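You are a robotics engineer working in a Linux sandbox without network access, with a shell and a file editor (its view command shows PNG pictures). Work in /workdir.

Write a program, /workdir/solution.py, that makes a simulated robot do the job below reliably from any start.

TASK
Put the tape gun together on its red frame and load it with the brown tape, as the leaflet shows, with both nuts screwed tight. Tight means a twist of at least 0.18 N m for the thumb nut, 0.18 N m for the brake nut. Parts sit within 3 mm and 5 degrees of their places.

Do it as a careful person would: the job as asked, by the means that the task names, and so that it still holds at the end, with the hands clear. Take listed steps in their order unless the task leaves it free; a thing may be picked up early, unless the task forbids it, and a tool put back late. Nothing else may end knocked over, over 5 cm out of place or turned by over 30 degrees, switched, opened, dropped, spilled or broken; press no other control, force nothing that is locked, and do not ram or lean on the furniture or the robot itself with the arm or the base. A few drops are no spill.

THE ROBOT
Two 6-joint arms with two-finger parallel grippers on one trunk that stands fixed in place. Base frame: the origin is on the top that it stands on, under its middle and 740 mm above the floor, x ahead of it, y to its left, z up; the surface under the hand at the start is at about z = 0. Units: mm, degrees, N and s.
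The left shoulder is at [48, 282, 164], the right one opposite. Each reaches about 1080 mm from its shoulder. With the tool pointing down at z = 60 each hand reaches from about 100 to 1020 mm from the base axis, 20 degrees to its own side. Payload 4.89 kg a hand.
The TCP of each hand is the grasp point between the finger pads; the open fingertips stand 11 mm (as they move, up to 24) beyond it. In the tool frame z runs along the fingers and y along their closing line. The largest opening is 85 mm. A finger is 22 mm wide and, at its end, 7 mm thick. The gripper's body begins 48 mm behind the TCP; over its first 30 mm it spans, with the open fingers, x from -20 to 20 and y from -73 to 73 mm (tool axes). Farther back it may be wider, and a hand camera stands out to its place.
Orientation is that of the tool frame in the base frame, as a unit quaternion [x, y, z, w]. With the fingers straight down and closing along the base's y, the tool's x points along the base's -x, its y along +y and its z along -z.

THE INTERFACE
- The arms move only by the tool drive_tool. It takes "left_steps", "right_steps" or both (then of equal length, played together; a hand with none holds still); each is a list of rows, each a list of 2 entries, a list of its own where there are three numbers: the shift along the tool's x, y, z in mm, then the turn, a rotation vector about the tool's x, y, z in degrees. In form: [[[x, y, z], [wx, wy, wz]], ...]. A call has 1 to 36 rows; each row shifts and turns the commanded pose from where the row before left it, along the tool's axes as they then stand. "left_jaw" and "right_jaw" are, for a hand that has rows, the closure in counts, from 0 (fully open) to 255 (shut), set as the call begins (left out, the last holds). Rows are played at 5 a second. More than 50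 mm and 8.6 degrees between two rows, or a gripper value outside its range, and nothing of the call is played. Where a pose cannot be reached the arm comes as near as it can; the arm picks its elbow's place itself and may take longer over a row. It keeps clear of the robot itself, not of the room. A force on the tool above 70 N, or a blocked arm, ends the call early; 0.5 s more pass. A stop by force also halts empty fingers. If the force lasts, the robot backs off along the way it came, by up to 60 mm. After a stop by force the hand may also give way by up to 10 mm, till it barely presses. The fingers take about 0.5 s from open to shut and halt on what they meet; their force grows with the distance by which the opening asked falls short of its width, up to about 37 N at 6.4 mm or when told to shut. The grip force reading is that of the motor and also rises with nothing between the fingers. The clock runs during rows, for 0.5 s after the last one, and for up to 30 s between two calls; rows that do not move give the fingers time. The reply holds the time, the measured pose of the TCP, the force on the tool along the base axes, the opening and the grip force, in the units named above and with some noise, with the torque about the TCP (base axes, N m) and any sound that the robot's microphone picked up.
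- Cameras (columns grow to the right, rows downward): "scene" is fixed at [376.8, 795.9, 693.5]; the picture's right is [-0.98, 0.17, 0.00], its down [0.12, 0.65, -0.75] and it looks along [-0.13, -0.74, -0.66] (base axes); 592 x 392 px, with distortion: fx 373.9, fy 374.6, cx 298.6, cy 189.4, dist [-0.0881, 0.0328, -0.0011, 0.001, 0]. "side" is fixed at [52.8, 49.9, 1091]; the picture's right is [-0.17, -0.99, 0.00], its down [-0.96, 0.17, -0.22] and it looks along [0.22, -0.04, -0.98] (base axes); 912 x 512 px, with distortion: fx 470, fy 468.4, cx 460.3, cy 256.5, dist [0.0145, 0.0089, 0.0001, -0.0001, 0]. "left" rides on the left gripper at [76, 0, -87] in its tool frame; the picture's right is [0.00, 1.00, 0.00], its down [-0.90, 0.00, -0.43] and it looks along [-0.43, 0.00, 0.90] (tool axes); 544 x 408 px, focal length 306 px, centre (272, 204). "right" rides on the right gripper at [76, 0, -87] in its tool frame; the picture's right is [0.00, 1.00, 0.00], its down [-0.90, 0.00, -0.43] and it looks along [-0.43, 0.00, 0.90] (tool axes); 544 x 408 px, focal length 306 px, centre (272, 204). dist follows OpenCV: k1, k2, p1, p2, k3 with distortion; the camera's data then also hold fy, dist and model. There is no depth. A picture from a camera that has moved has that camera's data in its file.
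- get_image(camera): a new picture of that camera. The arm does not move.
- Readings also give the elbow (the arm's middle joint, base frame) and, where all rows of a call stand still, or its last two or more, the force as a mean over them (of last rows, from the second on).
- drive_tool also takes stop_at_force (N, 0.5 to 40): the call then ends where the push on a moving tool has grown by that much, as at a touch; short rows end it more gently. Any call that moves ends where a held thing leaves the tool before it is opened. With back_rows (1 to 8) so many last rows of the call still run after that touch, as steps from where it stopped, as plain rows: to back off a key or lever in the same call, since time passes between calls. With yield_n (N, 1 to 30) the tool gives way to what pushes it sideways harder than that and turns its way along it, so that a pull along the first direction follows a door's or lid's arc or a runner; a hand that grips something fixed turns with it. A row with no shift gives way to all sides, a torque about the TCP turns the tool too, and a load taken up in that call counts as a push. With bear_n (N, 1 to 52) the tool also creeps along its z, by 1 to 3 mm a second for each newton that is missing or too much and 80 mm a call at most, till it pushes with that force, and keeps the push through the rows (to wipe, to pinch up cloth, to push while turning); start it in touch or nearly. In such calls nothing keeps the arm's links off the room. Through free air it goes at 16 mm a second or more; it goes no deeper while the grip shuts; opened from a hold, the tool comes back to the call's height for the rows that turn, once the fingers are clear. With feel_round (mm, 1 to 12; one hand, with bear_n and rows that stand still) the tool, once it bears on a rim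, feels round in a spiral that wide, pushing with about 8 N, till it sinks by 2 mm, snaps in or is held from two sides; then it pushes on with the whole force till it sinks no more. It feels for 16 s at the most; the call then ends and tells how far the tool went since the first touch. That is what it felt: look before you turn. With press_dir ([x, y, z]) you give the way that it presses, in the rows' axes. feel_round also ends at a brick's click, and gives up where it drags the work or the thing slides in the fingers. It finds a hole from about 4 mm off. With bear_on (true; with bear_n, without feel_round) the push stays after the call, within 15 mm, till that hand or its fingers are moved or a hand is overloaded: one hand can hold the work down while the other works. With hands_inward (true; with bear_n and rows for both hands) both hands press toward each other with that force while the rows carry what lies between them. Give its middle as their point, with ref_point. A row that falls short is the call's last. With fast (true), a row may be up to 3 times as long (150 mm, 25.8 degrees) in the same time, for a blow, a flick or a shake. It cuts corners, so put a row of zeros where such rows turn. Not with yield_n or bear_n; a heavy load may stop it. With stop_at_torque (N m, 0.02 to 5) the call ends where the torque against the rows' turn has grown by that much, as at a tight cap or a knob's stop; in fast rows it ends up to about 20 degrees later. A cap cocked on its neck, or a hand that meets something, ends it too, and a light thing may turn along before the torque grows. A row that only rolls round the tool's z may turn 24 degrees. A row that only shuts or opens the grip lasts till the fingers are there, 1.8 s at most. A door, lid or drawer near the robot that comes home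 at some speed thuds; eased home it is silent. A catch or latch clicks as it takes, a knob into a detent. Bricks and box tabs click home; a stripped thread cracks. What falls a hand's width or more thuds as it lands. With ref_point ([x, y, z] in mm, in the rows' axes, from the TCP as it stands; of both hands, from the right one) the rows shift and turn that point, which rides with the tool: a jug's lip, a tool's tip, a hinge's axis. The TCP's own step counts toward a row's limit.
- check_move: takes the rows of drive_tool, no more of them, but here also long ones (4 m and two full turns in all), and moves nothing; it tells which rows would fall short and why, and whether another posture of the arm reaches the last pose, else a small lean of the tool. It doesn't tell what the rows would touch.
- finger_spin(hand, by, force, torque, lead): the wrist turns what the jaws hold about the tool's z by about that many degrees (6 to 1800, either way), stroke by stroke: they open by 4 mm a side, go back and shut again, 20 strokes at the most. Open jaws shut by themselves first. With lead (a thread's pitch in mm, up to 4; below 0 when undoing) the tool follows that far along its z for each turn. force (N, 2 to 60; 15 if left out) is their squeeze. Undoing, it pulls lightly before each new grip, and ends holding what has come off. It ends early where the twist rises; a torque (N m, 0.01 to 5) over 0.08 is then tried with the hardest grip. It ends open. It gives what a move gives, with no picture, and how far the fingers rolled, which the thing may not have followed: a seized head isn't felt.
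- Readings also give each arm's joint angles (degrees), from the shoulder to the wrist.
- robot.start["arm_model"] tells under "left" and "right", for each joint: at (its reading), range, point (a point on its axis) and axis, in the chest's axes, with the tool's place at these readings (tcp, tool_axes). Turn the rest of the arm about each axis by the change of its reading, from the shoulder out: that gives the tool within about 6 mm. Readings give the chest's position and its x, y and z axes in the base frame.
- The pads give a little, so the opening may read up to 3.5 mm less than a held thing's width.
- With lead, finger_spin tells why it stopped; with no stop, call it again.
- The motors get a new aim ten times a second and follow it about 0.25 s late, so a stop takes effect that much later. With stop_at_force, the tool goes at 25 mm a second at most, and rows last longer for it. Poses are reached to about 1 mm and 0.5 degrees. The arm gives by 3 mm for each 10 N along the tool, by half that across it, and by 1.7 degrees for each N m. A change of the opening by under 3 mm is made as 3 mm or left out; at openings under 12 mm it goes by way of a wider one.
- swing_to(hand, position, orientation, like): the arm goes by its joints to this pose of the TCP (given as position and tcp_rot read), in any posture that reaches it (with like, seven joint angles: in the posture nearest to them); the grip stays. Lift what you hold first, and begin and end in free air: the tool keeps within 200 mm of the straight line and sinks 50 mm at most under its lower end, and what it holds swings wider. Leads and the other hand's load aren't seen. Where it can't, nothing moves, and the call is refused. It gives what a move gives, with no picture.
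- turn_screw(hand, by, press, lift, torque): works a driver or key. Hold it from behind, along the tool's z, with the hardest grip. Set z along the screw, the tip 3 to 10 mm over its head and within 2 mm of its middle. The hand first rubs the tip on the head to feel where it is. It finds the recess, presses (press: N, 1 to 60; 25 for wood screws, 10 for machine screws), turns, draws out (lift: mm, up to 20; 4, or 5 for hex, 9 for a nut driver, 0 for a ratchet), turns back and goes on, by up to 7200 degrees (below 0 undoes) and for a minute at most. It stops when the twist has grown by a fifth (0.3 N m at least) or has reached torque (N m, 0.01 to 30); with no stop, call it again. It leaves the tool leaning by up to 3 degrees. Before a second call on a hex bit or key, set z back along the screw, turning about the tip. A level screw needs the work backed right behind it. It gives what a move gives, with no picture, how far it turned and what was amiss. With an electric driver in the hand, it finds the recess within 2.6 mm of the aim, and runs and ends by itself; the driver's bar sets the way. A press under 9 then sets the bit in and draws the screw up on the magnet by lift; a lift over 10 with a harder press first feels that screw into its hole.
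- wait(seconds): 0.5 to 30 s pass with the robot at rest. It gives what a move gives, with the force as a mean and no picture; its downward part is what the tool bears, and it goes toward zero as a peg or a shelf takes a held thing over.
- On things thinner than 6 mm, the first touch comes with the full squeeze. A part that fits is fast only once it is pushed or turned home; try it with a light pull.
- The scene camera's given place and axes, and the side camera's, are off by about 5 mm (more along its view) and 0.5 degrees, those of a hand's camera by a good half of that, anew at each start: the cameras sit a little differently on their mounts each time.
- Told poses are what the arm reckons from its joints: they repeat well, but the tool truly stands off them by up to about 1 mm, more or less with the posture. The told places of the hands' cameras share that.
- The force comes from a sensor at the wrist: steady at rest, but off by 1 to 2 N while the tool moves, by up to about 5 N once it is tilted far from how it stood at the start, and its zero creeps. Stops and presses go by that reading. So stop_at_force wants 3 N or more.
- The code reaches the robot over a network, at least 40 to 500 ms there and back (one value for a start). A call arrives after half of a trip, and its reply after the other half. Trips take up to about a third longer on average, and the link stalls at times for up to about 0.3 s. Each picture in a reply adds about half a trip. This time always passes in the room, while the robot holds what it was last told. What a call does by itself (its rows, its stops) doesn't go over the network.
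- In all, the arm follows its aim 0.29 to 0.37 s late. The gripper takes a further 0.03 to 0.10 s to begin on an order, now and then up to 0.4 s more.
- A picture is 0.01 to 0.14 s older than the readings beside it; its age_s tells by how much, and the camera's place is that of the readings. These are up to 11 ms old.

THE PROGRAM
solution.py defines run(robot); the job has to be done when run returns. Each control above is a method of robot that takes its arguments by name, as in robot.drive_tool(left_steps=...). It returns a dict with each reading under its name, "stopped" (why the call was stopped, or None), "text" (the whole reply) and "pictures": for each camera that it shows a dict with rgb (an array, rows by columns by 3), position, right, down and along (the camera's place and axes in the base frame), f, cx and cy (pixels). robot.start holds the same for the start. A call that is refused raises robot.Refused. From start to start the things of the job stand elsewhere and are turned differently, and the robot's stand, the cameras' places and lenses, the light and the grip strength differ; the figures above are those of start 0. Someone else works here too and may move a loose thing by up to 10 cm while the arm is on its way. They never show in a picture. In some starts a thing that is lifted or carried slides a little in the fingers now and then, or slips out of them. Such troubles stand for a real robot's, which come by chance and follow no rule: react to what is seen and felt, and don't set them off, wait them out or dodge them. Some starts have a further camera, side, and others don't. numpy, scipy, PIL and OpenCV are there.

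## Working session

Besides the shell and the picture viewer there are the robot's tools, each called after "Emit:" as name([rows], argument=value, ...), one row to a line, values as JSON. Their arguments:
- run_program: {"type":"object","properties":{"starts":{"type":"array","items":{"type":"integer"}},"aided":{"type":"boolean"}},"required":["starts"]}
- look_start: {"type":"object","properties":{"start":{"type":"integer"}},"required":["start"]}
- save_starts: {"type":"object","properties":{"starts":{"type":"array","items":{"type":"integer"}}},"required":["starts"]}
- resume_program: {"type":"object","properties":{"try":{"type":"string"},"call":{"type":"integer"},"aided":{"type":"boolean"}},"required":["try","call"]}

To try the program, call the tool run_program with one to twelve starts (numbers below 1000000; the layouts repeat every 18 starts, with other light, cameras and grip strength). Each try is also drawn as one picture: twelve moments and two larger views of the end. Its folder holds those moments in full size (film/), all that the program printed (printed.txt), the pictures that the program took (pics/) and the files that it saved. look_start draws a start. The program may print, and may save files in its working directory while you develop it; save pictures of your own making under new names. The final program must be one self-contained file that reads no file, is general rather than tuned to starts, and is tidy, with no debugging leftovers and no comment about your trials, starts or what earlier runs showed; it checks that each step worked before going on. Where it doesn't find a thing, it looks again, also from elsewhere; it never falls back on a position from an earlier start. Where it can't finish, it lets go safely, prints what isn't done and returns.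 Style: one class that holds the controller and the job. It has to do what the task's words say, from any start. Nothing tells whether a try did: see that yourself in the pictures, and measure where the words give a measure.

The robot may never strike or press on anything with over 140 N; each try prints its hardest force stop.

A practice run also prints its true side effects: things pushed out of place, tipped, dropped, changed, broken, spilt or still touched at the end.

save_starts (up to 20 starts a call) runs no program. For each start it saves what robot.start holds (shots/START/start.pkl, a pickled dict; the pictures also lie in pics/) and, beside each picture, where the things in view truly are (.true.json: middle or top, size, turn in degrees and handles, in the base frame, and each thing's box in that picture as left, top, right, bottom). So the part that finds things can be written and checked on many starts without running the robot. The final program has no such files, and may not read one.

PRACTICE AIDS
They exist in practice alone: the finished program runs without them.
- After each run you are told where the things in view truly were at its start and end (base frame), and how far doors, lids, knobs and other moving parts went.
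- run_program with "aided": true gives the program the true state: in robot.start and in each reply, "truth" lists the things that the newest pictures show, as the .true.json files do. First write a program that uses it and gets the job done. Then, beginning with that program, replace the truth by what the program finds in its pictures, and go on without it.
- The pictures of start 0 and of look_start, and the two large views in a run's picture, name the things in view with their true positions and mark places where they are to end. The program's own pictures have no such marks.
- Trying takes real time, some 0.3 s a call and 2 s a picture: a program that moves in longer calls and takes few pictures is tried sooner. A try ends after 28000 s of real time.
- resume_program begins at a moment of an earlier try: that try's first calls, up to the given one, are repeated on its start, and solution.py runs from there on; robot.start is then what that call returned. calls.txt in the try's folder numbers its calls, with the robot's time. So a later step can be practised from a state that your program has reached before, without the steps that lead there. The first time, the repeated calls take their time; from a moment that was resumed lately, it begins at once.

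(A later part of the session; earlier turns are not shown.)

```bash
cd /workdir; ls dev; cat dev/build.sh; grep -n "Grasp(" dev/parts.py; wc -l dev/*.py
```

```text
arm.py
base.py
build.sh
data.py
drop.py
drops.py
e1.py
e2.py
e3.py
e4.py
e5.py
e6.py
e7.py
fitdev.py
g.py
geo.py
job.py
lib.py
log.py
m_frame.py
m_frame2.py
m_parts.py
moves.py
parts.py
resume.py
t_gamma.py
tile.py
truth.pkl
vision.py
x.py
#!/bin/bash
cd /workdir; cat dev/g.py dev/arm.py dev/parts.py dev/vision.py dev/job.py "$@" > solution.py; python3 -m py_compile solution.py
76:                       [Grasp((0, 0, 36), X, 16, 14), Grasp((0, 0, 25.5), Z, 51, 7, least=-2)],
79:                            [Grasp((0, 0, 36), X, 28, 14), Grasp((0, 0, 25.5), Z, 51, 10)],
82:                        [Grasp((17.7, -33, 16.5), (1, 0.222, 0), 38.5, 10.5),
83:                         Grasp((30.5, -95, 16.5), (1, 0.155, 0), 37, 10.5, tipping=True), Grasp((21, -48, 16.5), Z, 33, 11)],
86:                      [Grasp((x, 0, 2), Y, 28, 9, undercut=depth, tipping=x < -50) for x in (-22, 12, -65) for depth in (9, 0)],
89:                      [Grasp((0, 0, 10.7), X, 28, 6.7), Grasp((0, 0, 8), Z, 16, 9)],
92:                     [Grasp((0, 0, 40), (1, 1, 0), 27, 14, pitch=0), Grasp((18.7, 18.7, 36), (1, -1, 0), 55.6, 12)],
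95:                        [Grasp((43.4, 0, 41), X, 11.5, 10), Grasp((0, 0, 24), Z, 48, 0)],
98:                       [Grasp((0, 0, 5), X, 32, 3.5), Grasp((0, 0, 5), Z, 10, 9)],
101:                      [Grasp((0, 0, 10.7), X, 36, 6.7), Grasp((0, 0, 8), Z, 16, 9)],
105:BLADE = Grasp((-3.8, 40.8, 44), (1, 0.355, 0), 3, 6)    # squares the flap, which has play on its post
   141 dev/arm.py
    40 dev/base.py
    13 dev/data.py
    28 dev/drop.py
    18 dev/drops.py
    11 dev/e1.py
    19 dev/e2.py
    29 dev/e3.py
    19 dev/e4.py
    49 dev/e5.py
    40 dev/e6.py
     8 dev/e7.py
    49 dev/fitdev.py
   219 dev/g.py
   133 dev/geo.py
  1042 dev/job.py
    52 dev/lib.py
    72 dev/log.py
    40 dev/m_frame.py
    35 dev/m_frame2.py
    48 dev/m_parts.py
    11 dev/moves.py
   162 dev/parts.py
    29 dev/resume.py
    14 dev/t_gamma.py
    27 dev/tile.py
   224 dev/vision.py
    39 dev/x.py
  2611 total
```

```bash
cd /workdir; cat dev/parts.py; cat dev/g.py | head -120
```

```text
# ---------------------------------------------------------------- the parts, each in its own frame, standing on z = 0

def bore(radius, height, x=0.0, sunk=0.0):
    """Both rims of a hole through a part, `sunk` below its faces."""
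    rim = circle(radius, x, corners=20)
    return {'edges': mark(rim, height - sunk)['edges'] + mark(rim, sunk, -1.0)['edges']}


def nut(knob, boss, hole):
    brass = {**prism(circle(boss, corners=24), 0, 5.4, use='sb'), 'bare': True}
    return model(prism(circle(knob), 5.4, 16), brass, bore(hole, 16), spacing=1.5)


def pin(x, y, radius, top, taper, tip):
    return loft((circle(radius, x, y, 16), 16), (circle(radius, x, y, 16), top - taper), (circle(tip, x, y, 16), top), use='ts')


def tube(inner, outer, height):
    inside, outside = circle(inner, corners=16), circle(outer, corners=16)
    staves = [prism([inside[k - 1], outside[k - 1], outside[k], inside[k]], 0, height, use='') for k in range(16)]
    return [*staves, {'edges': prism(circle(outer, corners=60), 0, height)['edges']}, mark(circle(inner), height)]


def rib(x, y):
    outline = box(-x, x, -y, y)
    return loft((outline, 3), (outline, 44), (np.clip(outline, -33.2, 33.2), 51), use='ts')


PLATE = rounded([(-87, -16), (41, -16), (69, 54), (53, 103.8), (5, 99.8), (-87, 20)], (8.7, 7.8, 18.5, 19.7, 18.8, 8.5))
FRAME = model(prism(PLATE, 12, 15.8, use='t'), prism(box(-12, 36, -12, 12), 16, 23.7, use='t'),
              loft((box(-77, -69, -4, 4), 16), (box(-77, -69, -4, 4), 61.7), (box(-75.4, -70.6, -2.4, 2.4), 66), use='ts'),
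              pin(-40, 0, 3, 76, 4.3, 2.1), pin(0, 0, 3, 86, 1, 2), pin(24, 0, 3, 76, 4.3, 2.1), pin(35, 70, 4, 92, 1, 3))
BOARD, SOCKET = box(-109, 91, -37, 123), box(-4.4, 4.4, -4.4, 4.4)
# The dark blocks on the board that hold the frame in place.
CRADLE = model(*(prism(box(-15, 15, -6, 6) @ upright(0, 0, 0, turn)[:2, :2].T + (x, y), 12, 16)
                 for x, y, turn in ((-23, -22.7, 0), (-94, 2, 90), (61.2, 16.5, 68), (-45.6, 65.3, 41), (28, 109, 5))))

SHAPES = {
    'frame': FRAME,
    'board': model(prism(BOARD, 0, 12, use='t')),
    'rest': model(prism(box(-64.5, -52.5, -25, 25), 0, 12), prism(box(5.5, 17.5, -25, 25), 0, 12)),
    'leaflet': model(loft((box(-210, 210, 0, 193), 0), (box(-210, 210, 188, 193), 265)), spacing=8),
    'wiper flap': model(prism(box(-8, 8, -8, 8), 0, 51), mark(SOCKET, 51), mark(SOCKET, 0, -1.0),
                        prism(box(-1.5, 1.5, 8, 30), 2, 50, use='tb'),
                        prism([(-1.5, 30), (1.5, 30), (-6.1, 52.2), (-9, 50.9)], 2, 50)),
    'pressure roller': model(prism(circle(13.95), 0, 51), bore(5, 51), bore(3.5, 51, sunk=1.5)),
    'pistol grip': model(prism(box(-10.8, 34.7, -12, 12), 0, 44), bore(3.7, 44), bore(3.7, 44, 24),
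                         prism([(-5.2, -11.5), (17.6, -119), (50.3, -114), (46, -70), (30.5, -11.5)], 1.5, 31.5)),
    'cheek bar': model(prism(box(-85, 38, -14, 14), 0, 4), bore(3.6, 4, -40), bore(3.6, 4), bore(3.6, 4, 24)),
    'thumb nut': nut(13.72, 8.2, 3.55),
    'tape hub': model(prism(circle(42, corners=48), 0, 3, use='tb'), prism(circle(11), 3, 52, use='ts'), bore(6.5, 52),
                      rib(37.4, 1.95), rib(1.95, 37.4)),
    'parcel tape': model(*tube(38, 49, 48), mark(circle(41), 48), spacing=3),
    'brake disc': model(prism(circle(16), 0, 10), bore(5.8, 10), bore(4.5, 10, sunk=1.4), spacing=1.5),
    'brake nut': nut(17.62, 10, 4.55),
}

X, Y, Z = np.eye(3)
ROUND = 15

# The pads close along `axis` on a `point` of the part, where it is `width` wide, and reach from `least` to `depth` past it.
# They may go `undercut` below the part, and the hand may be pitched by up to `pitch` against the part's upright.
# A `tipping` grasp is too far from the holes to thread the part onto its pins.
Grasp = namedtuple('Grasp', 'point axis width depth least undercut pitch tipping', defaults=(0, 0, 90, False))
# seat: the part's place on the frame; pin: the height of what it goes onto; repeat: the turn after which it looks the same;
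# rests: the directions that may point up when it lies about, in order of how often it must be tipped to stand upright;
# press: where along x, and how far apart, the fingertips press it home; two_faced: either face may be up;
# lead: its thread's pitch; push: the force (N) that it takes on its pin without turning in the fingers.
Part = namedtuple('Part', 'colour seat pin repeat grasps rests press two_faced lead push', defaults=([[Z]], (0, 14), False, 0, 8))

# In the leaflet's order.
PARTS = {
    'wiper flap': Part('blue', (-73, 0, 16), 66, 360,
                       [Grasp((0, 0, 36), X, 16, 14), Grasp((0, 0, 25.5), Z, 51, 7, least=-2)],
                       rests=[[Z], [Y], [(1, 0.017, 0), (-1, -0.295, 0), -Z]], press=(0, 0)),
    'pressure roller': Part('black', (-40, 0, 16), 76, ROUND,
                            [Grasp((0, 0, 36), X, 28, 14), Grasp((0, 0, 25.5), Z, 51, 10)],
                            rests=[[Z], [Y]], two_faced=True),
    'pistol grip': Part('black', (0, 0, 24), 86, 360,
                        [Grasp((17.7, -33, 16.5), (1, 0.222, 0), 38.5, 10.5),
                         Grasp((30.5, -95, 16.5), (1, 0.155, 0), 37, 10.5, tipping=True), Grasp((21, -48, 16.5), Z, 33, 11)],
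                        rests=[[Z], [-Y], [(1, 0.266, 0), (-1, -0.137, 0), (0, 0.119, -1)]], press=(12, 14), push=4),
    'cheek bar': Part('red', (0, 0, 68), 86, 360,
                      [Grasp((x, 0, 2), Y, 28, 9, undercut=depth, tipping=x < -50) for x in (-22, 12, -65) for depth in (9, 0)],
                      press=(-8, 14), push=6),
    'thumb nut': Part('black', (0, 0, 72), 86, ROUND,
                      [Grasp((0, 0, 10.7), X, 28, 6.7), Grasp((0, 0, 8), Z, 16, 9)],
                      rests=[[Z], [Y], [-Z]], lead=1.0),
    'tape hub': Part('white', (35, 70, 16), 92, 90,
                     [Grasp((0, 0, 40), (1, 1, 0), 27, 14, pitch=0), Grasp((18.7, 18.7, 36), (1, -1, 0), 55.6, 12)],
                     rests=[[Z], [(1, 1, 0.5)]]),
    'parcel tape': Part('brown', (35, 70, 19), 92, ROUND,
                        [Grasp((43.4, 0, 41), X, 11.5, 10), Grasp((0, 0, 24), Z, 48, 0)],
                        rests=[[Z], [Y]], press=(0, 80), two_faced=True),
    'brake disc': Part('yellow', (35, 70, 68), 92, ROUND,
                       [Grasp((0, 0, 5), X, 32, 3.5), Grasp((0, 0, 5), Z, 10, 9)],
                       rests=[[Z], [Y]], two_faced=True),
    'brake nut': Part('green', (35, 70, 78), 92, ROUND,
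                      [Grasp((0, 0, 10.7), X, 36, 6.7), Grasp((0, 0, 8), Z, 16, 9)],
                      rests=[[Z], [Y], [-Z]], lead=1.25),
}
COLOURS = {'frame': 'red', 'board': 'brown', 'rest': 'brown', **{name: part.colour for name, part in PARTS.items()}}
BLADE = Grasp((-3.8, 40.8, 44), (1, 0.355, 0), 3, 6)    # squares the flap, which has play on its post
LEAFLET_FRONT = [(box(-210, 210, 0, 50), 1), (box(-210, 210, -14, -2), -0.5),
                 (box(210, 240, 0, 25), -0.4), (box(-240, -210, 0, 25), -0.4)]


def twins(name):
    """The turns of a part after which it looks the same."""
    faces = [np.eye(4)] + [rigid((0, 0, 2 * SHAPES[name]['centre'][2]), (180, 0, 0))] * PARTS[name].two_faced
    return [upright(0, 0, 0, turn) @ face for face in faces for turn in range(0, 360, PARTS[name].repeat)]


def turn_toward(pose, other):
    """The turn about a pose's own z that brings it nearest to another."""
    return upright(0, 0, 0, yaw_of(inverse(pose) @ other))


def nearest_twin(name, pose, like):
    """Of the poses in which a part looks the same, the one nearest to `like`."""
    pose = max((pose @ twin for twin in twins(name)), key=lambda twin: (twin * like)[:3, :3].sum())
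    return pose @ turn_toward(pose, like) if PARTS[name].repeat == ROUND else pose


def resting(name, up):
    """A part's pose on the table, its middle over the origin, with one of its directions pointing up."""
    up = unit(np.asarray(up, float))
    pose = rigid(turn=unit(np.cross(up, Z) + 1e-6 * X) * np.degrees(np.arccos(up[2])))
    return rigid((*-carry(pose, SHAPES[name]['centre'])[:2], -heights(SHAPES[name], pose)[0])) @ pose


def nearest_rest(name, pose):
    """How often a part at a pose must be tipped to stand upright, and the part's direction that would point up on the table."""
    rests = [(rank, twin[:3, :3] @ unit(np.asarray(up, float)))
             for rank, ups in enumerate(PARTS[name].rests) for up in ups for twin in twins(name)]
    return max(rests, key=lambda rest: rest[1] @ pose[2, :3])


def end_for_end(name, pose):
    """A part's pose after half a turn on the face that it rests on."""
    return about(SHAPES[name], pose, rigid(turn=180 * pose[:3, :3] @ nearest_rest(name, pose)[1]))


def grasp_pose(name, grasp, flip, pitch, start, end):
    """The tool's pose in a part's frame, pitched when the part is at `end` and clear of the ground at both poses, or None."""
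    across = flip * unit(np.asarray(grasp.axis, float))
    ahead = unit(np.cross(end[2, :3], across))
    axes = np.c_[ahead, across, np.cross(ahead, across)] @ rigid(turn=(0, pitch, 0))[:3, :3]
    offsets, depths = np.arange(-9.0, 10, 1.5), grasp.depth
    for pose in (start, end):
        x_rise, y_rise, z_rise = pose[2, :3] @ axes
        if z_rise > -0.4 or abs(y_rise) > 0.36:
            return None
        room = carry(pose, grasp.point)[2] - max(heights(SHAPES[name], pose)[0] - grasp.undercut, 0) - 0.9
        room -= 11 * abs(x_rise) + (grasp.width / 2 + 7) * abs(y_rise)
        depths = np.minimum(depths, (room - offsets * x_rise) / -z_rise)
    best = np.argmax(depths - 0.4 * np.abs(offsets))
    pose = rigid(grasp.point + axes @ (-offsets[best], 0, depths[best] - fingertip(grasp.width)))
    pose[:3, :3] = axes
    return pose if depths[best] >= grasp.least else None
"""Puts a tape gun together on its frame and loads it with tape.

The hand cameras find each thing by its colour and fit a model of its edges to the pictures. A planner picks the hand, the grasp
and a clear way. Each step is checked by sight or touch; after a setback the part is looked for again and the step is repeated.
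Lengths are in mm and angles in degrees.
"""
import itertools
from collections import namedtuple
from contextlib import contextmanager, suppress

import cv2
import numpy as np
from numpy.linalg import inv as inverse, norm
from scipy.spatial.transform import Rotation


# ---------------------------------------------------------------- poses, shapes and their edges in a picture

def rigid(place=(0, 0, 0), turn=(0, 0, 0)):
    """A pose as a 4 x 4 matrix, from a place (mm) and a rotation vector (degrees)."""
    pose = np.eye(4)
    pose[:3, :3] = cv2.Rodrigues(np.radians(np.asarray(turn, float)))[0]
    pose[:3, 3] = place
    return pose


def upright(x, y, z=0.0, yaw=0.0):
    return rigid((x, y, z), (0, 0, yaw))


def carry(pose, points):
    return np.asarray(points, float) @ pose[:3, :3].T + pose[:3, 3]


def turn_of(pose):
    return Rotation.from_matrix(pose[:3, :3]).as_rotvec(degrees=True)


def yaw_of(pose):
    return float(np.degrees(np.arctan2(pose[1, 0] - pose[0, 1], pose[0, 0] + pose[1, 1])))


def tilt_of(pose):
    return float(np.degrees(np.arccos(np.clip(pose[2, 2], -1, 1))))


def raised(pose, height):
    return rigid((0, 0, height)) @ pose


def apart(pose, other):
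    """The distance (mm) and the angle (degrees) between two poses."""
    step = inverse(pose) @ other
    return norm(step[:3, 3]), norm(turn_of(step))


def eased(rows):
    """Shares of a way for a move that starts and ends gently and is no faster than one of so many even rows."""
    shares = np.linspace(0, 1, int(1.5 * rows) + 2)[1:]
    return shares ** 2 * (3 - 2 * shares)


def straight(start, end, step, gently=True):
    """Poses along the line between two poses, at most `step` mm apart."""
    way, (distance, angle) = inverse(start) @ end, apart(start, end)
    rows = max(distance / step, angle / 5)
    shares = eased(rows) if gently else np.linspace(0, 1, int(rows) + 2)[1:]
    return [start @ rigid(share * way[:3, 3], share * turn_of(way)) for share in shares]


def unit(vectors):
    return vectors / (norm(vectors, axis=-1, keepdims=True) + 1e-12)


def circle(radius, x=0.0, y=0.0, corners=36):
    angles = np.arange(corners) * 2 * np.pi / corners
    radius = radius * (1 + (np.pi / corners) ** 2 / 3)
    return np.stack([x + radius * np.cos(angles), y + radius * np.sin(angles)], 1)


def box(x0, x1, y0, y1):
    return np.array([[x0, y0], [x1, y0], [x1, y1], [x0, y1]], float)


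def rounded(corners, radii):
    """An anticlockwise convex outline with its corners rounded off."""
    corners, outline = np.asarray(corners, float), []
    for corner, before, after, radius in zip(corners, np.roll(corners, 1, 0), np.roll(corners, -1, 0), radii):
        back, ahead = unit(before - corner), unit(after - corner)
        half = np.arccos(back @ ahead) / 2
        centre = corner + unit(back + ahead) * radius / np.sin(half)
        angles = np.arctan2(back[0], -back[1]) + np.linspace(0, np.pi - 2 * half, 5)
        outline.append(centre + radius * np.c_[np.cos(angles), np.sin(angles)])
    return np.concatenate(outline)


def loft(*rings, use='tsb'):
    """A convex solid through anticlockwise (outline, height) rings; `use` names its edges: top, side, bottom."""
    levels = [np.c_[outline, np.full(len(outline), float(height))] for outline, height in rings]
    up = np.tile([0.0, 0.0, 1.0], (len(levels[0]), 1))
    bands = [unit(np.cross(np.roll(low, -1, 0) - low, high - low)) for low, high in zip(levels, levels[1:])]
    faces = [-up, *bands, up]
    rims = [(level, np.roll(level, -1, 0), faces[k], faces[k + 1]) for k, level in enumerate(levels)]
    edges = {'b': rims[:1], 't': rims[1:],
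             's': [(levels[k], levels[k + 1], band, np.roll(band, 1, 0)) for k, band in enumerate(bands)]}
    corners, normals = np.concatenate(levels), np.concatenate([*bands, up[:1], -up[:1]])
    return {'corners': corners, 'normals': normals, 'offsets': (normals @ corners.T).max(1),
            'edges': [np.stack(group, 1) for key in use for group in edges[key]]}


def prism(outline, low, high, use='tsb'):
    return loft((outline, low), (outline, high), use=use)


def mark(outline, height, facing=1.0):
    """The rim of a hole in a level face."""
    points = np.c_[outline, np.full(len(outline), height)]
    normal = np.tile([0.0, 0.0, facing], (len(points), 1))
    return {'edges': [np.stack([points, np.roll(points, -1, 0), normal, 0 * normal], 1)]}
```

```bash
cd /workdir; sed -n 1,420p dev/job.py
```

```text
# ---------------------------------------------------------------- the job

HOME = np.array([0.0, 330.0, 450.0, 0.0, 0.0, 0.0])
PARKS = [np.array([heading, reach, height, 0.0, 0.0, 0.0]) for reach, height in ((330, 450), (200, 680), (380, 620))
         for heading in range(-90, 91, 15)]
# Stances from which the left hand's camera takes in the table; the right hand's are their mirror images.
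OUTLOOKS = np.array([
    [(-3, 337, 450, 3, 0, 0), (-2, 376, 450, 2, 25, 0), (-31, 477, 450, 31, 15, 0), (-50, 330, 450, 50, 25, 0)],
    [(-10, 350, 400, -50, 20, 0), (-20, 400, 400, 90, 10, 0), (-50, 450, 420, -20, 25, 0), (-10, 380, 400, -110, 10, 0)]], float)
# How high above the table a hand stays, and the room left round a load whose place in the fingers is known or in doubt.
EMPTY_HEIGHT, CARRY_HEIGHT, LOAD_MARGIN, DOUBT_MARGIN = 66.0, 14.0, 8.0, 35.0
RELEASE = 9.0       # how far the jaws open to let go
FRAME_PLAY = 4.5    # how far the frame can shift in its cradle
TWIST = 0.32        # N m on the nuts, well above what counts as tight
ATTEMPTS = 20       # steps toward fitting one part
# The score at which a part shows where it is expected, and those that a lost part has to reach in each round of the search.
FOUND, STANDARDS = 0.85, (1.3, 1.12, 0.98)
# How far a fit may move a thing, along and about x, y and z.
ON_TABLE, ANYHOW, IN_CRADLE = (8, 8, 0.06, 0.01, 0.01, 12), (6, 6, 5, 8, 8, 10), (1.2, 1.2, 0.005, 0.001, 0.001, 0.5)
ON_PIN, ON_POST = (1, 1, 3, 1.5, 1.5, 4), (1, 1, 0.3, 0.3, 0.3, 4)
AS_GRASPED, SLID = (0.4, 0.4, 0.2, 0.3, 0.15, 0.5), (2, 0.4, 2, 0.4, 1.5, 0.5)

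Load = namedtuple('Load', 'name pose width margin')
Plan = namedtuple('Plan', 'cost hand grasp width opening place')


class TapeGunJob:
    """Finds the parts with the hand cameras and stacks them on the frame, one hand at a time."""

    def __init__(self, robot):
        self.robot, self.reply = robot, robot.start
        self.base = {hand: np.array(robot.start['arm_model'][hand]['point'][0][:2], float) for hand in SIDE}
        self.aim = {hand: self.tool(hand) for hand in SIDE}
        self.mount = dict.fromkeys(SIDE, CAMERA_MOUNT)
        self.places = {}        # poses of the things that stand somewhere known
        self.lost = {}          # for parts that went missing, where they last were
        self.edges = []         # the table's edges: axis, sign, distance and whether a wall stands there
        self.load = {}          # for a hand that holds a part: what it is and how it sits in the tool's frame
        self.lifted = set()     # the parts that have been in a hand
        self.barred = []        # hands and tool poses that proved of no use
        self.done = []
        self.frame_in_doubt = False
        self.random = np.random.default_rng(0)

    # ------------------------------------------------------------ driving

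    def tool(self, hand):
        pose = rigid(self.reply[hand + '_position'])
        pose[:3, :3] = Rotation.from_quat(self.reply[hand + '_tcp_rot']).as_matrix()
        return pose

    def opening(self, hand):
        return self.reply[hand + '_grip_width']

    def rows(self, hand, poses):
        steps = [inverse(before) @ after for before, after in zip([self.aim[hand], *poses], poses)]
        return {hand + '_steps': [[step[:3, 3].tolist(), turn_of(step).tolist()] for step in steps]}

    def reachable(self, hand, poses):
        chosen = np.unique(np.linspace(0, len(poses) - 1, 36).round().astype(int))
        return 'every row is in reach' in self.robot.check_move(**self.rows(hand, [poses[k] for k in chosen]))['text']

    def drive(self, hand, poses, **options):
        """Drives through poses and tells whether the hand came to the last one."""
        poses = [*poses, poses[-1]]
        for chunk in np.array_split(poses, -(-len(poses) // 36)):
            self.reply = self.robot.drive_tool(**self.rows(hand, list(chunk)), **options)
            miss, (distance, angle) = inverse(chunk[-1]) @ self.tool(hand), apart(chunk[-1], self.tool(hand))
            share = 1.0 if self.reply['stopped'] or distance > 1.2 or angle > 0.7 else 0.3
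            self.aim[hand] = chunk[-1] @ rigid(share * miss[:3, 3], share * turn_of(miss))
            if hand in self.load and self.opening(hand) < self.load[hand].width - 4:
                self.lost[self.load.pop(hand).name] = self.tool(hand)[:3, 3]
                self.jaws(hand, self.opening(hand) + RELEASE)   # the fingers may have shut on a pin
                raise RuntimeError('a part slipped out of the fingers')
            if self.reply['stopped'] or distance > 6:
                return False
        return True

    def move(self, hand, pose, step=20):
        """Goes straight through free air to a pose."""
        for _ in range(2):
            if not self.drive(hand, straight(self.aim[hand], pose, step)):
                raise RuntimeError('the hand was held up')
            if apart(self.tool(hand), pose)[0] < 1.2:
                break

    def lower(self, hand, pose, force=8, via=()):
        """Goes slowly toward a pose until the hand feels a touch, and tells how far above the pose it ended."""
        for corners in ([*via, pose], [pose]):
            legs = zip([self.aim[hand], *corners], corners)
            poses = [step for start, end in legs for step in straight(start, end, 3, gently=False)]
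            arrived = self.drive(hand, poses, stop_at_force=force)
            short = self.tool(hand)[2, 3] - pose[2, 3]
            if not arrived or short < 2:
                break
        return short

    def jaws(self, hand, opening):
        counts = np.interp(opening, (0, 10.5, 21.3, 31.3, 42.4, 64.5, 85.3), (255, 224, 192, 160, 128, 64, 0))
        self.drive(hand, [self.aim[hand]] * 5, **{hand + '_jaw': int(round(counts))})

    # ------------------------------------------------------------ keeping clear

    def bulk(self, hand, poses, opening, loaded=False):
        """The arm's links, the room in its joints and balls that fill the arm and, if so asked, its load."""
        links, room = skeleton(self.base[hand], SIDE[hand], poses)
        balls = hand_balls(opening)
        if loaded and hand in self.load:
            points = carry(self.load[hand].pose, SHAPES[self.load[hand].name]['points'][::5])
            balls = np.concatenate([balls, np.c_[points, np.full(len(points), self.load[hand].margin)]])
        return links, room, arm_balls(links, poses, balls)

    def room(self, hand, links, room, balls):
        """What the arm has to spare, at each pose, toward itself, the robot's fixed parts, the walls and the leaflet."""
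        foot = np.r_[self.base[OTHER[hand]], 0, self.base[OTHER[hand]], SHOULDER_Z, 66]
        spare = [3 * room, capsule_gaps(balls[:, 27:], links[:, :3]).min((1, 2)) - 30,
                 capsule_gaps(balls, MAST[None]).min((1, 2)) - 10, capsule_gaps(balls, foot[None, None]).min((1, 2)) - 22,
                 (balls[:, :FIRST_HAND_BALL, 2] - balls[:, :FIRST_HAND_BALL, 3]).min(1) - 20]
        spare += [(distance - sign * balls[..., axis] - balls[..., 3]).min(1) - 22
                  for axis, sign, distance, wall in self.edges if wall]
        if 'leaflet' in self.places:
            spare.append(2 * (shape_gaps(SHAPES['leaflet'], self.places['leaflet'], balls).min(1) - 14))
        return np.min(spare, 0)

    def gaps(self, balls, ignore=()):
        """The gap from each set of balls to the things on the table."""
        return np.min([np.full(len(balls), 40.0)] + [shape_gaps(SHAPES[name], pose, balls).min(1)
                                                     for name, pose in self.places.items() if name not in ignore], 0)

    def gap_between_arms(self, hand, balls, other_pose):
        other = OTHER[hand]
        return capsule_gaps(balls, arm_capsules(self.base[other], SIDE[other], other_pose)[None]).min((1, 2))

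    def floor(self, hand):
        return CARRY_HEIGHT if hand in self.load else EMPTY_HEIGHT

    def above(self, hand, pose):
        """A tool pose, raised until the hand and its load are above whatever stands near them."""
        balls = self.bulk(hand, pose[None], self.opening(hand), loaded=True)[2][0, FIRST_HAND_BALL:]
        tops = [heights(SHAPES[name], place)[1] + 14 for name, place in self.places.items()
                if name != 'leaflet' and shape_gaps(SHAPES[name], place, balls).min() < 20]
        return raised(pose, max(max([self.floor(hand), *tops]) - (balls[:, 2] - balls[:, 3]).min(), 0))

    def rise(self, hand):
        pose = self.above(hand, self.aim[hand])
        if pose[2, 3] > self.aim[hand][2, 3] + 2:
            self.move(hand, pose, 14)

    def ways(self, start, goal, loaded):
        """Corner stances of ways between two stances, the plainest first; a load stays low for as long as it can."""
        def at(stance, height):
            return np.r_[stance[:2], height, stance[3:]]

        low, top = sorted((start[2], goal[2]))
        if loaded and top > low + 20:
            shares = np.linspace(1, 0, 13) if start[2] == low else np.linspace(0, 1, 13)
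            tiers = (itertools.product(chunk, (low, low + 45)) for chunk in np.array_split(shares, 2))
            for share, height in itertools.chain(*tiers):
                via = start + share * (goal - start)
                before, after = (height, top) if start[2] == low else (top, height)
                yield [start, at(start, before), at(via, before), at(via, after), at(goal, after), goal]
        yield [start, goal]
        for height in (top, top + 25, top + 60, top + 130, 450, (low + top) / 2):
            yield [start, at(start, height), at(goal, height), goal]
        for spread in np.linspace(0.2, 2, 200):
            via = (start + goal) / 2 + spread * self.random.normal(0, (20, 90, 0, 30, 8, 0))
            via[2] = self.random.uniform(low, top + 150 * spread)
            leave, arrive = (at(end, self.random.choice((end[2], via[2]))) for end in (start, goal))
            yield [start, leave, via, arrive, goal]

    def travel(self, hand, pose):
        """Takes a hand to a pose by a way that keeps clear of everything known."""
        base, side, refusals = self.base[hand], SIDE[hand], 0
        for corners in self.ways(stance_of(base, side, self.aim[hand]), stance_of(base, side, pose), hand in self.load):
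            poses = stance_path(base, side, corners, 28 if hand in self.load else 40)
            links, room, balls = self.bulk(hand, poses, self.opening(hand), loaded=True)
            spare = np.min([self.room(hand, links, room, balls), 3 * (self.gaps(balls[:, FIRST_WRIST_BALL:]) - 12),
                            self.gap_between_arms(hand, balls, self.tool(OTHER[hand])) - 24,
                            3 * ((balls[..., 2] - balls[..., 3]).min(1) - self.floor(hand) + 6)], 0)
            gone = np.r_[0, norm(np.diff(poses[:, :3, 3], axis=0), axis=1).cumsum()]
            wanted = np.minimum(0, np.minimum(spare[0] + gone / 3, spare[-1] + (gone[-1] - gone) / 3) - 3)
            if (spare < wanted).any():
                continue
            if self.reachable(hand, poses):
                if not self.drive(hand, list(poses)):
                    raise RuntimeError('the arm was held up on its way')
                if apart(self.tool(hand), pose)[0] > 1.2:
                    self.move(hand, pose)
                return
            refusals += 1
            if refusals > 8:
                break
        self.barred.append((hand, pose))
        raise RuntimeError('there is no clear way')

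    def parks(self, hand, poses):
        """Poses at which the other hand leaves this one room at the poses."""
        other, present = OTHER[hand], self.tool(OTHER[hand])
        spots = tool_poses(self.base[other], SIDE[other], PARKS)
        spots = [*spots[self.room(other, *self.bulk(other, spots, 85)) > 5], *[present] * int(present[2, 3] > 400)]
        balls = self.bulk(hand, np.array(poses), 60)[2]
        return [spot for spot in spots if self.gap_between_arms(hand, balls, spot).min() > 26]

    def make_room(self, hand, poses):
        """Parks the other arm where it is out of the way of this one's going to the poses."""
        other, base, side = OTHER[hand], self.base[hand], SIDE[hand]
        way = stance_path(base, side, [stance_of(base, side, pose) for pose in (self.aim[hand], *poses)], 150)
        bulks = [self.bulk(hand, np.array(stops), 60)[2] for stops in (poses, way)]

        def worth(spot):
            there, passing = (self.gap_between_arms(hand, balls, spot).min() for balls in bulks)
            return min(there, 70) + min(passing, 35) - apart(self.tool(other), spot)[0] / 40

        for spot in sorted(self.parks(hand, poses), key=worth, reverse=True)[:4]:
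            with suppress(RuntimeError):
                return self.travel(other, spot) if apart(self.tool(other), spot)[0] > 5 else None
        raise RuntimeError('the other arm cannot make room')

    # ------------------------------------------------------------ seeing

    def look(self, hand):
        self.reply = self.robot.wait(seconds=0.5)
        picture = self.robot.get_image(camera=hand)['pictures'][hand]
        tool = self.tool(hand)
        told = Rotation.from_matrix(np.array([picture['right'], picture['down'], picture['along']]).T)
        tool[:3, :3] = told.as_matrix() @ CAMERA_MOUNT[:3, :3].T
        view = {'rgb': picture['rgb'], 'image': cv2.GaussianBlur(picture['rgb'].astype(np.float32), (0, 0), 0.6) / 50,
                'focal': picture['f'], 'centre': np.array([picture['cx'], picture['cy']]) - 0.5,
                'edges': edge_maps(picture['rgb']), 'hand': hand, 'tool': tool, 'fingers': finger_solids(self.opening(hand))}
        own, other = (arm_capsules(self.base[side], SIDE[side], self.tool(side)) for side in (hand, OTHER[hand]))
        feet = [(*base, 0, 78) for base in self.base.values()]
        view['robot'] = np.r_[capsule_balls(np.r_[own[:6], other, MAST]), feet] + (0, 0, 0, 6)
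        return self.read(view)

    def read(self, view):
        """Adds to a view its camera's pose, the pixels that show the table's top or things on it, and their colours."""
        view['camera'] = view['tool'] @ self.mount[view['hand']]
        things = [(view['fingers'], view['tool'])]
        things += [(SHAPES['leaflet']['solids'], self.places['leaflet'])] if 'leaflet' in self.places else []
        view['free'] = open_ground(view, things, view['robot'], self.edges)
        view['colours'] = colours(view, view['free'])
        return view

    def covers(self, view, name):
        """The things that may hide a thing in a view, as solids and poses in the camera's frame."""
        seen = inverse(view['camera'])
        things = {other: pose for other, pose in self.places.items() if other not in (name, 'board', 'rest', 'leaflet')}
        things.update((load.name, view['tool'] @ load.pose) for load in self.load.values() if load.name != name)
        covers = [(SHAPES[other]['solids'], seen @ pose) for other, pose in things.items()]
        return [(view['fingers'], seen @ view['tool']), *covers]

    def unmasked(self, view, name):
        """A view less the pixels that other known things of a part's colour take up."""
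        free, colour = view['free'].copy(), COLOURS[name]
        alike = [(SHAPES[other], pose) for other, pose in self.places.items() if other != name and COLOURS.get(other) == colour]
        for shape, pose in alike + [(CRADLE, self.places['board'])] * (colour == 'black'):
            window, mask, _ = silhouette(view, shape, pose)
            free[window] &= cv2.dilate(mask, np.ones((5, 5))) == 0 if mask.size else True
        return {**view, 'free': free}

    def refine(self, name, views, pose, spread, reaches=(6, 4, 3, 2, 1.5), axes=np.eye(4)):
        """A thing's pose fitted to its edges in the views, and the share of them that matches."""
        if not views:
            return pose, 0.0
        pivot = axes.copy()
        pivot[:3, 3] = carry(pose, SHAPES[name]['centre'])
        sights = [(view, inverse(view['camera']), self.covers(view, name)) for view in views]

        def moved(values):
            return pivot @ rigid(values[:3], values[3:]) @ inverse(pivot) @ pose

        def scenes(values):
            return [(view, SHAPES[name], seen @ moved(values), covers) for view, seen, covers in sights]

        values, matched = fit(scenes, spread, reaches)
        return moved(values), matched

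    def score(self, name, views, pose):
        """How well the views show a part at a pose, by its colour and by its edges: about 1.7 at best."""
        shape, total, weight = SHAPES[name], 0.0, 0.1
        for view in views:
            colour, share = contrast(view, shape, pose, COLOURS[name])
            if share:
                total += share * (colour + edge_scores(view, shape, pose, np.zeros((1, 2)))[0][0])
                weight += share
        return float(total / weight)

    def best_fit(self, name, views, guesses, spread):
        poses = [self.refine(name, views, pose, spread)[0] for pose in guesses]
        return max(((pose, self.score(name, views, pose)) for pose in poses), key=lambda item: item[1], default=(None, 0.0))

    def footing(self, name, pose):
        """How far a part at a pose is above whatever is under it or, if negative, sunk into it."""
        points = carry(pose, SHAPES[name]['points'][::2])
        gap = min(self.gaps(np.c_[points, np.zeros(len(points))][None], (name,))[0], points[:, 2].min())
        return 0 if self.is_on_rest(name, pose) else gap

    def is_on_rest(self, name, pose):
        return name == 'cheek bar' and name not in self.lifted and abs(pose[2, 3] - 12) < 1

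    def lies_plainly(self, name, pose):
        """Whether a part at a pose lies on the table, or on its rest, without leaning on anything."""
        level = nearest_rest(name, pose)[1] @ pose[2, :3] > 0.998
        return level and (abs(heights(SHAPES[name], pose)[0]) < 2.5 or self.is_on_rest(name, pose))

    def settled(self, name, pose):
        """The pose to which a part comes when it is let go just above the table."""
        if not self.lies_plainly(name, pose):
            return pose
        up = pose[:3, :3] @ nearest_rest(name, pose)[1]
        level = about(SHAPES[name], pose, rigid(turn=np.degrees(np.cross(up, Z))))
        return raised(level, -heights(SHAPES[name], level)[0])

    def guesses(self, name, view, ups):
        """Rough poses at which a part, with one of the directions pointing up, would explain a patch of its colour."""
        shape, part = SHAPES[name], PARTS[name]
        for (middle, area), up, height in itertools.product(blobs(view, part.colour), ups, (0, 12, 16, 68)):
            rest = raised(resting(name, up), height)
            point = ground(view, middle, carry(rest, shape['centre'])[2])
            foot = np.array([[[*point[:2], height, 0]]])
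            held_up = height == 0 or (name, height) == ('cheek bar', 12) or self.gaps(foot, (name,))[0] < 8
            on_table = all(sign * point[axis] < distance for axis, sign, distance, _ in self.edges)
            if held_up and on_table and self.gaps(np.r_[point, 0][None, None], (name,))[0] > 1:
                turns = range(0, part.repeat if abs(up[2]) == 1 else 360, 15)
                poses = [cover_blob(view, shape, upright(0, 0, 0, turn) @ rest, middle, area) for turn in turns]
                slid = [slide_onto_edges(view, shape, pose, 16) for pose in poses if pose is not None]
                yield from (pose for pose, _ in sorted(slid, key=lambda item: -item[1])[:4])

    def rough_poses(self, name, views, ranks=3):
        """The best few rough poses of a part that lies on something level."""
        ups = [up for ups in PARTS[name].rests[:ranks] for up in ups]
        guesses = [pose for view in views for pose in self.guesses(name, view, ups)]
        return distinct(SHAPES[name], sorted(guesses, key=lambda pose: -self.score(name, views, pose)), 3 + 2 * len(ups), 6)

    def likeliest(self, name, views, starts):
        """The best fit from any of the starts (a guess, its spread and how much it is favoured), and its score."""
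        found = []
        for guess, spread, favour in starts:
            pose, matched = self.refine(name, views, guess, spread)
            score = self.score(name, views, pose) - min(0.06 * max(abs(self.footing(name, pose)) - 2, 0), 0.3)
            found.append((score + 0.5 * matched + favour + 0.04 * (tilt_of(pose) < 1), pose, score))
        return max(found, key=lambda item: item[0], default=(0, None, 0))[1:]

    def or_on_handle(self, name, views, found):
        """A finding or, if that is poor, the black thumb nut's on the black handle of the grip, where only its edges show."""
        if found[1] > STANDARDS[0] or name != 'thumb nut' or 'pistol grip' not in self.done or not views:
            return found

        def edges(pose):
            return np.mean([edge_scores(view, SHAPES[name], pose, np.zeros((1, 2)))[0][0] for view in views])

        guesses = [self.places['pistol grip'] @ upright(x, y, 32.5) @ resting(name, up)
                   for x in range(0, 50, 3) for y in range(-115, -20, 3) for up in (Z, -Z)]
        guesses = distinct(SHAPES[name], sorted(guesses, key=edges, reverse=True), 4, 15)
        fits = [self.refine(name, views, guess, ON_PIN) for guess in guesses]
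        return max(found, *((pose, matched + edges(pose) - 0.2) for pose, matched in fits), key=lambda item: item[1])

    def find(self, name, views, ranks=3, known=None):
        """The likeliest pose of a loose part in the views, and its score."""
        clean = [self.unmasked(view, name) for view in views]
        starts = [(pose, ON_TABLE, 0) for pose in self.rough_poses(name, clean, ranks)]
        starts += [] if known is None else [(known, ON_TABLE, 0.1), (end_for_end(name, known), ON_TABLE, 0.05)]
        return self.or_on_handle(name, views, self.likeliest(name, clean, starts))

    def poses_by_edges(self, name, views, point):
        """The best few rough poses of a part that lies on the table near a point, for when glare or shade spoils its colour."""
        rests = [upright(*point[:2], 0, turn) @ resting(name, up) for up in itertools.chain(*PARTS[name].rests)
                 for turn in range(0, PARTS[name].repeat if abs(up[2]) == 1 else 360, 10)]
        guesses = [slide_onto_edges(view, SHAPES[name], rest, 32)[0] for view in views for rest in rests]
        return distinct(SHAPES[name], sorted(guesses, key=lambda pose: -self.score(name, views, pose)), 6, 6)

    def fathom(self, name, views, point):
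        """The likeliest pose near a point of a part that may lean on other things, by a random search, and its score."""
        shape, clean = SHAPES[name], [self.unmasked(view, name) for view in views]
        poses = level = self.rough_poses(name, clean) + self.poses_by_edges(name, clean, point)
        for spread in np.geomspace(1, 0.12, 12):
            steps = spread * self.random.normal(0, (7, 7, 12, 20, 20, 8), (len(poses), 20, 6))
            tried = [about(shape, pose, rigid(step[:3], step[3:])) for pose, some in zip(poses, steps) for step in some]
            poses = distinct(shape, sorted([*poses, *tried], key=lambda pose: -self.score(name, clean, pose)), 6, 15 * spread)
        leaning = [*level, *poses, *(end_for_end(name, pose) for pose in poses)]
        starts = [(pose, ON_TABLE, 0.08) for pose in level] + [(pose, ANYHOW, 0) for pose in leaning]
        return self.or_on_handle(name, views, self.likeliest(name, clean, starts))

    def viewpoints(self, hand, point, distance):
        """Clear tool poses from which a hand's camera shows a point, in the order of their roll."""
        behind = rigid((distance * 0.225 - 76, 0, 87 - distance * 0.975))
        poses = np.array([upright(*point, yaw) @ POINTING_DOWN @ rigid(turn=(0, pitch, 0)) @ behind
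                          for yaw in range(-180, 180, 20) for pitch in (0, 22, -15)])
        links, room, balls = self.bulk(hand, poses, 85)
        poses = poses[(self.room(hand, links, room, balls) > 15) & (self.gaps(balls[:, FIRST_WRIST_BALL:]) > 20)]
        return sorted(poses, key=lambda pose: stance_of(self.base[hand], SIDE[hand], pose)[3])

    def views_from(self, hand, poses):
        """Views from those of the poses that a hand can get to."""
        views = []
        for pose in poses:
            with suppress(RuntimeError):
                self.make_room(hand, [pose])
                self.travel(hand, pose)
                if self.opening(hand) < 80:
                    self.jaws(hand, 85)
                views.append(self.look(hand))
        return views

    def views_of(self, point, distance, shares):
        """Views of a point from the sides that lie at these shares of the way round it."""
        hand, poses = max(((hand, self.viewpoints(hand, point, distance)) for hand in SIDE), key=lambda item: len(item[1]))
        return self.views_from(hand, [poses[int(share * len(poses))] for share in shares if poses])

    def outlooks(self, stances):
        """Views of the table with both hands."""
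        views = []
        for hand, side in SIDE.items():
            poses = tool_poses(self.base[hand], side, stances * (side, 1, 1, side, 1, side))
            views += self.views_from(hand, poses[self.room(hand, *self.bulk(hand, poses, 85)) > 0])
        return views

    # ------------------------------------------------------------ knowing where things are
```

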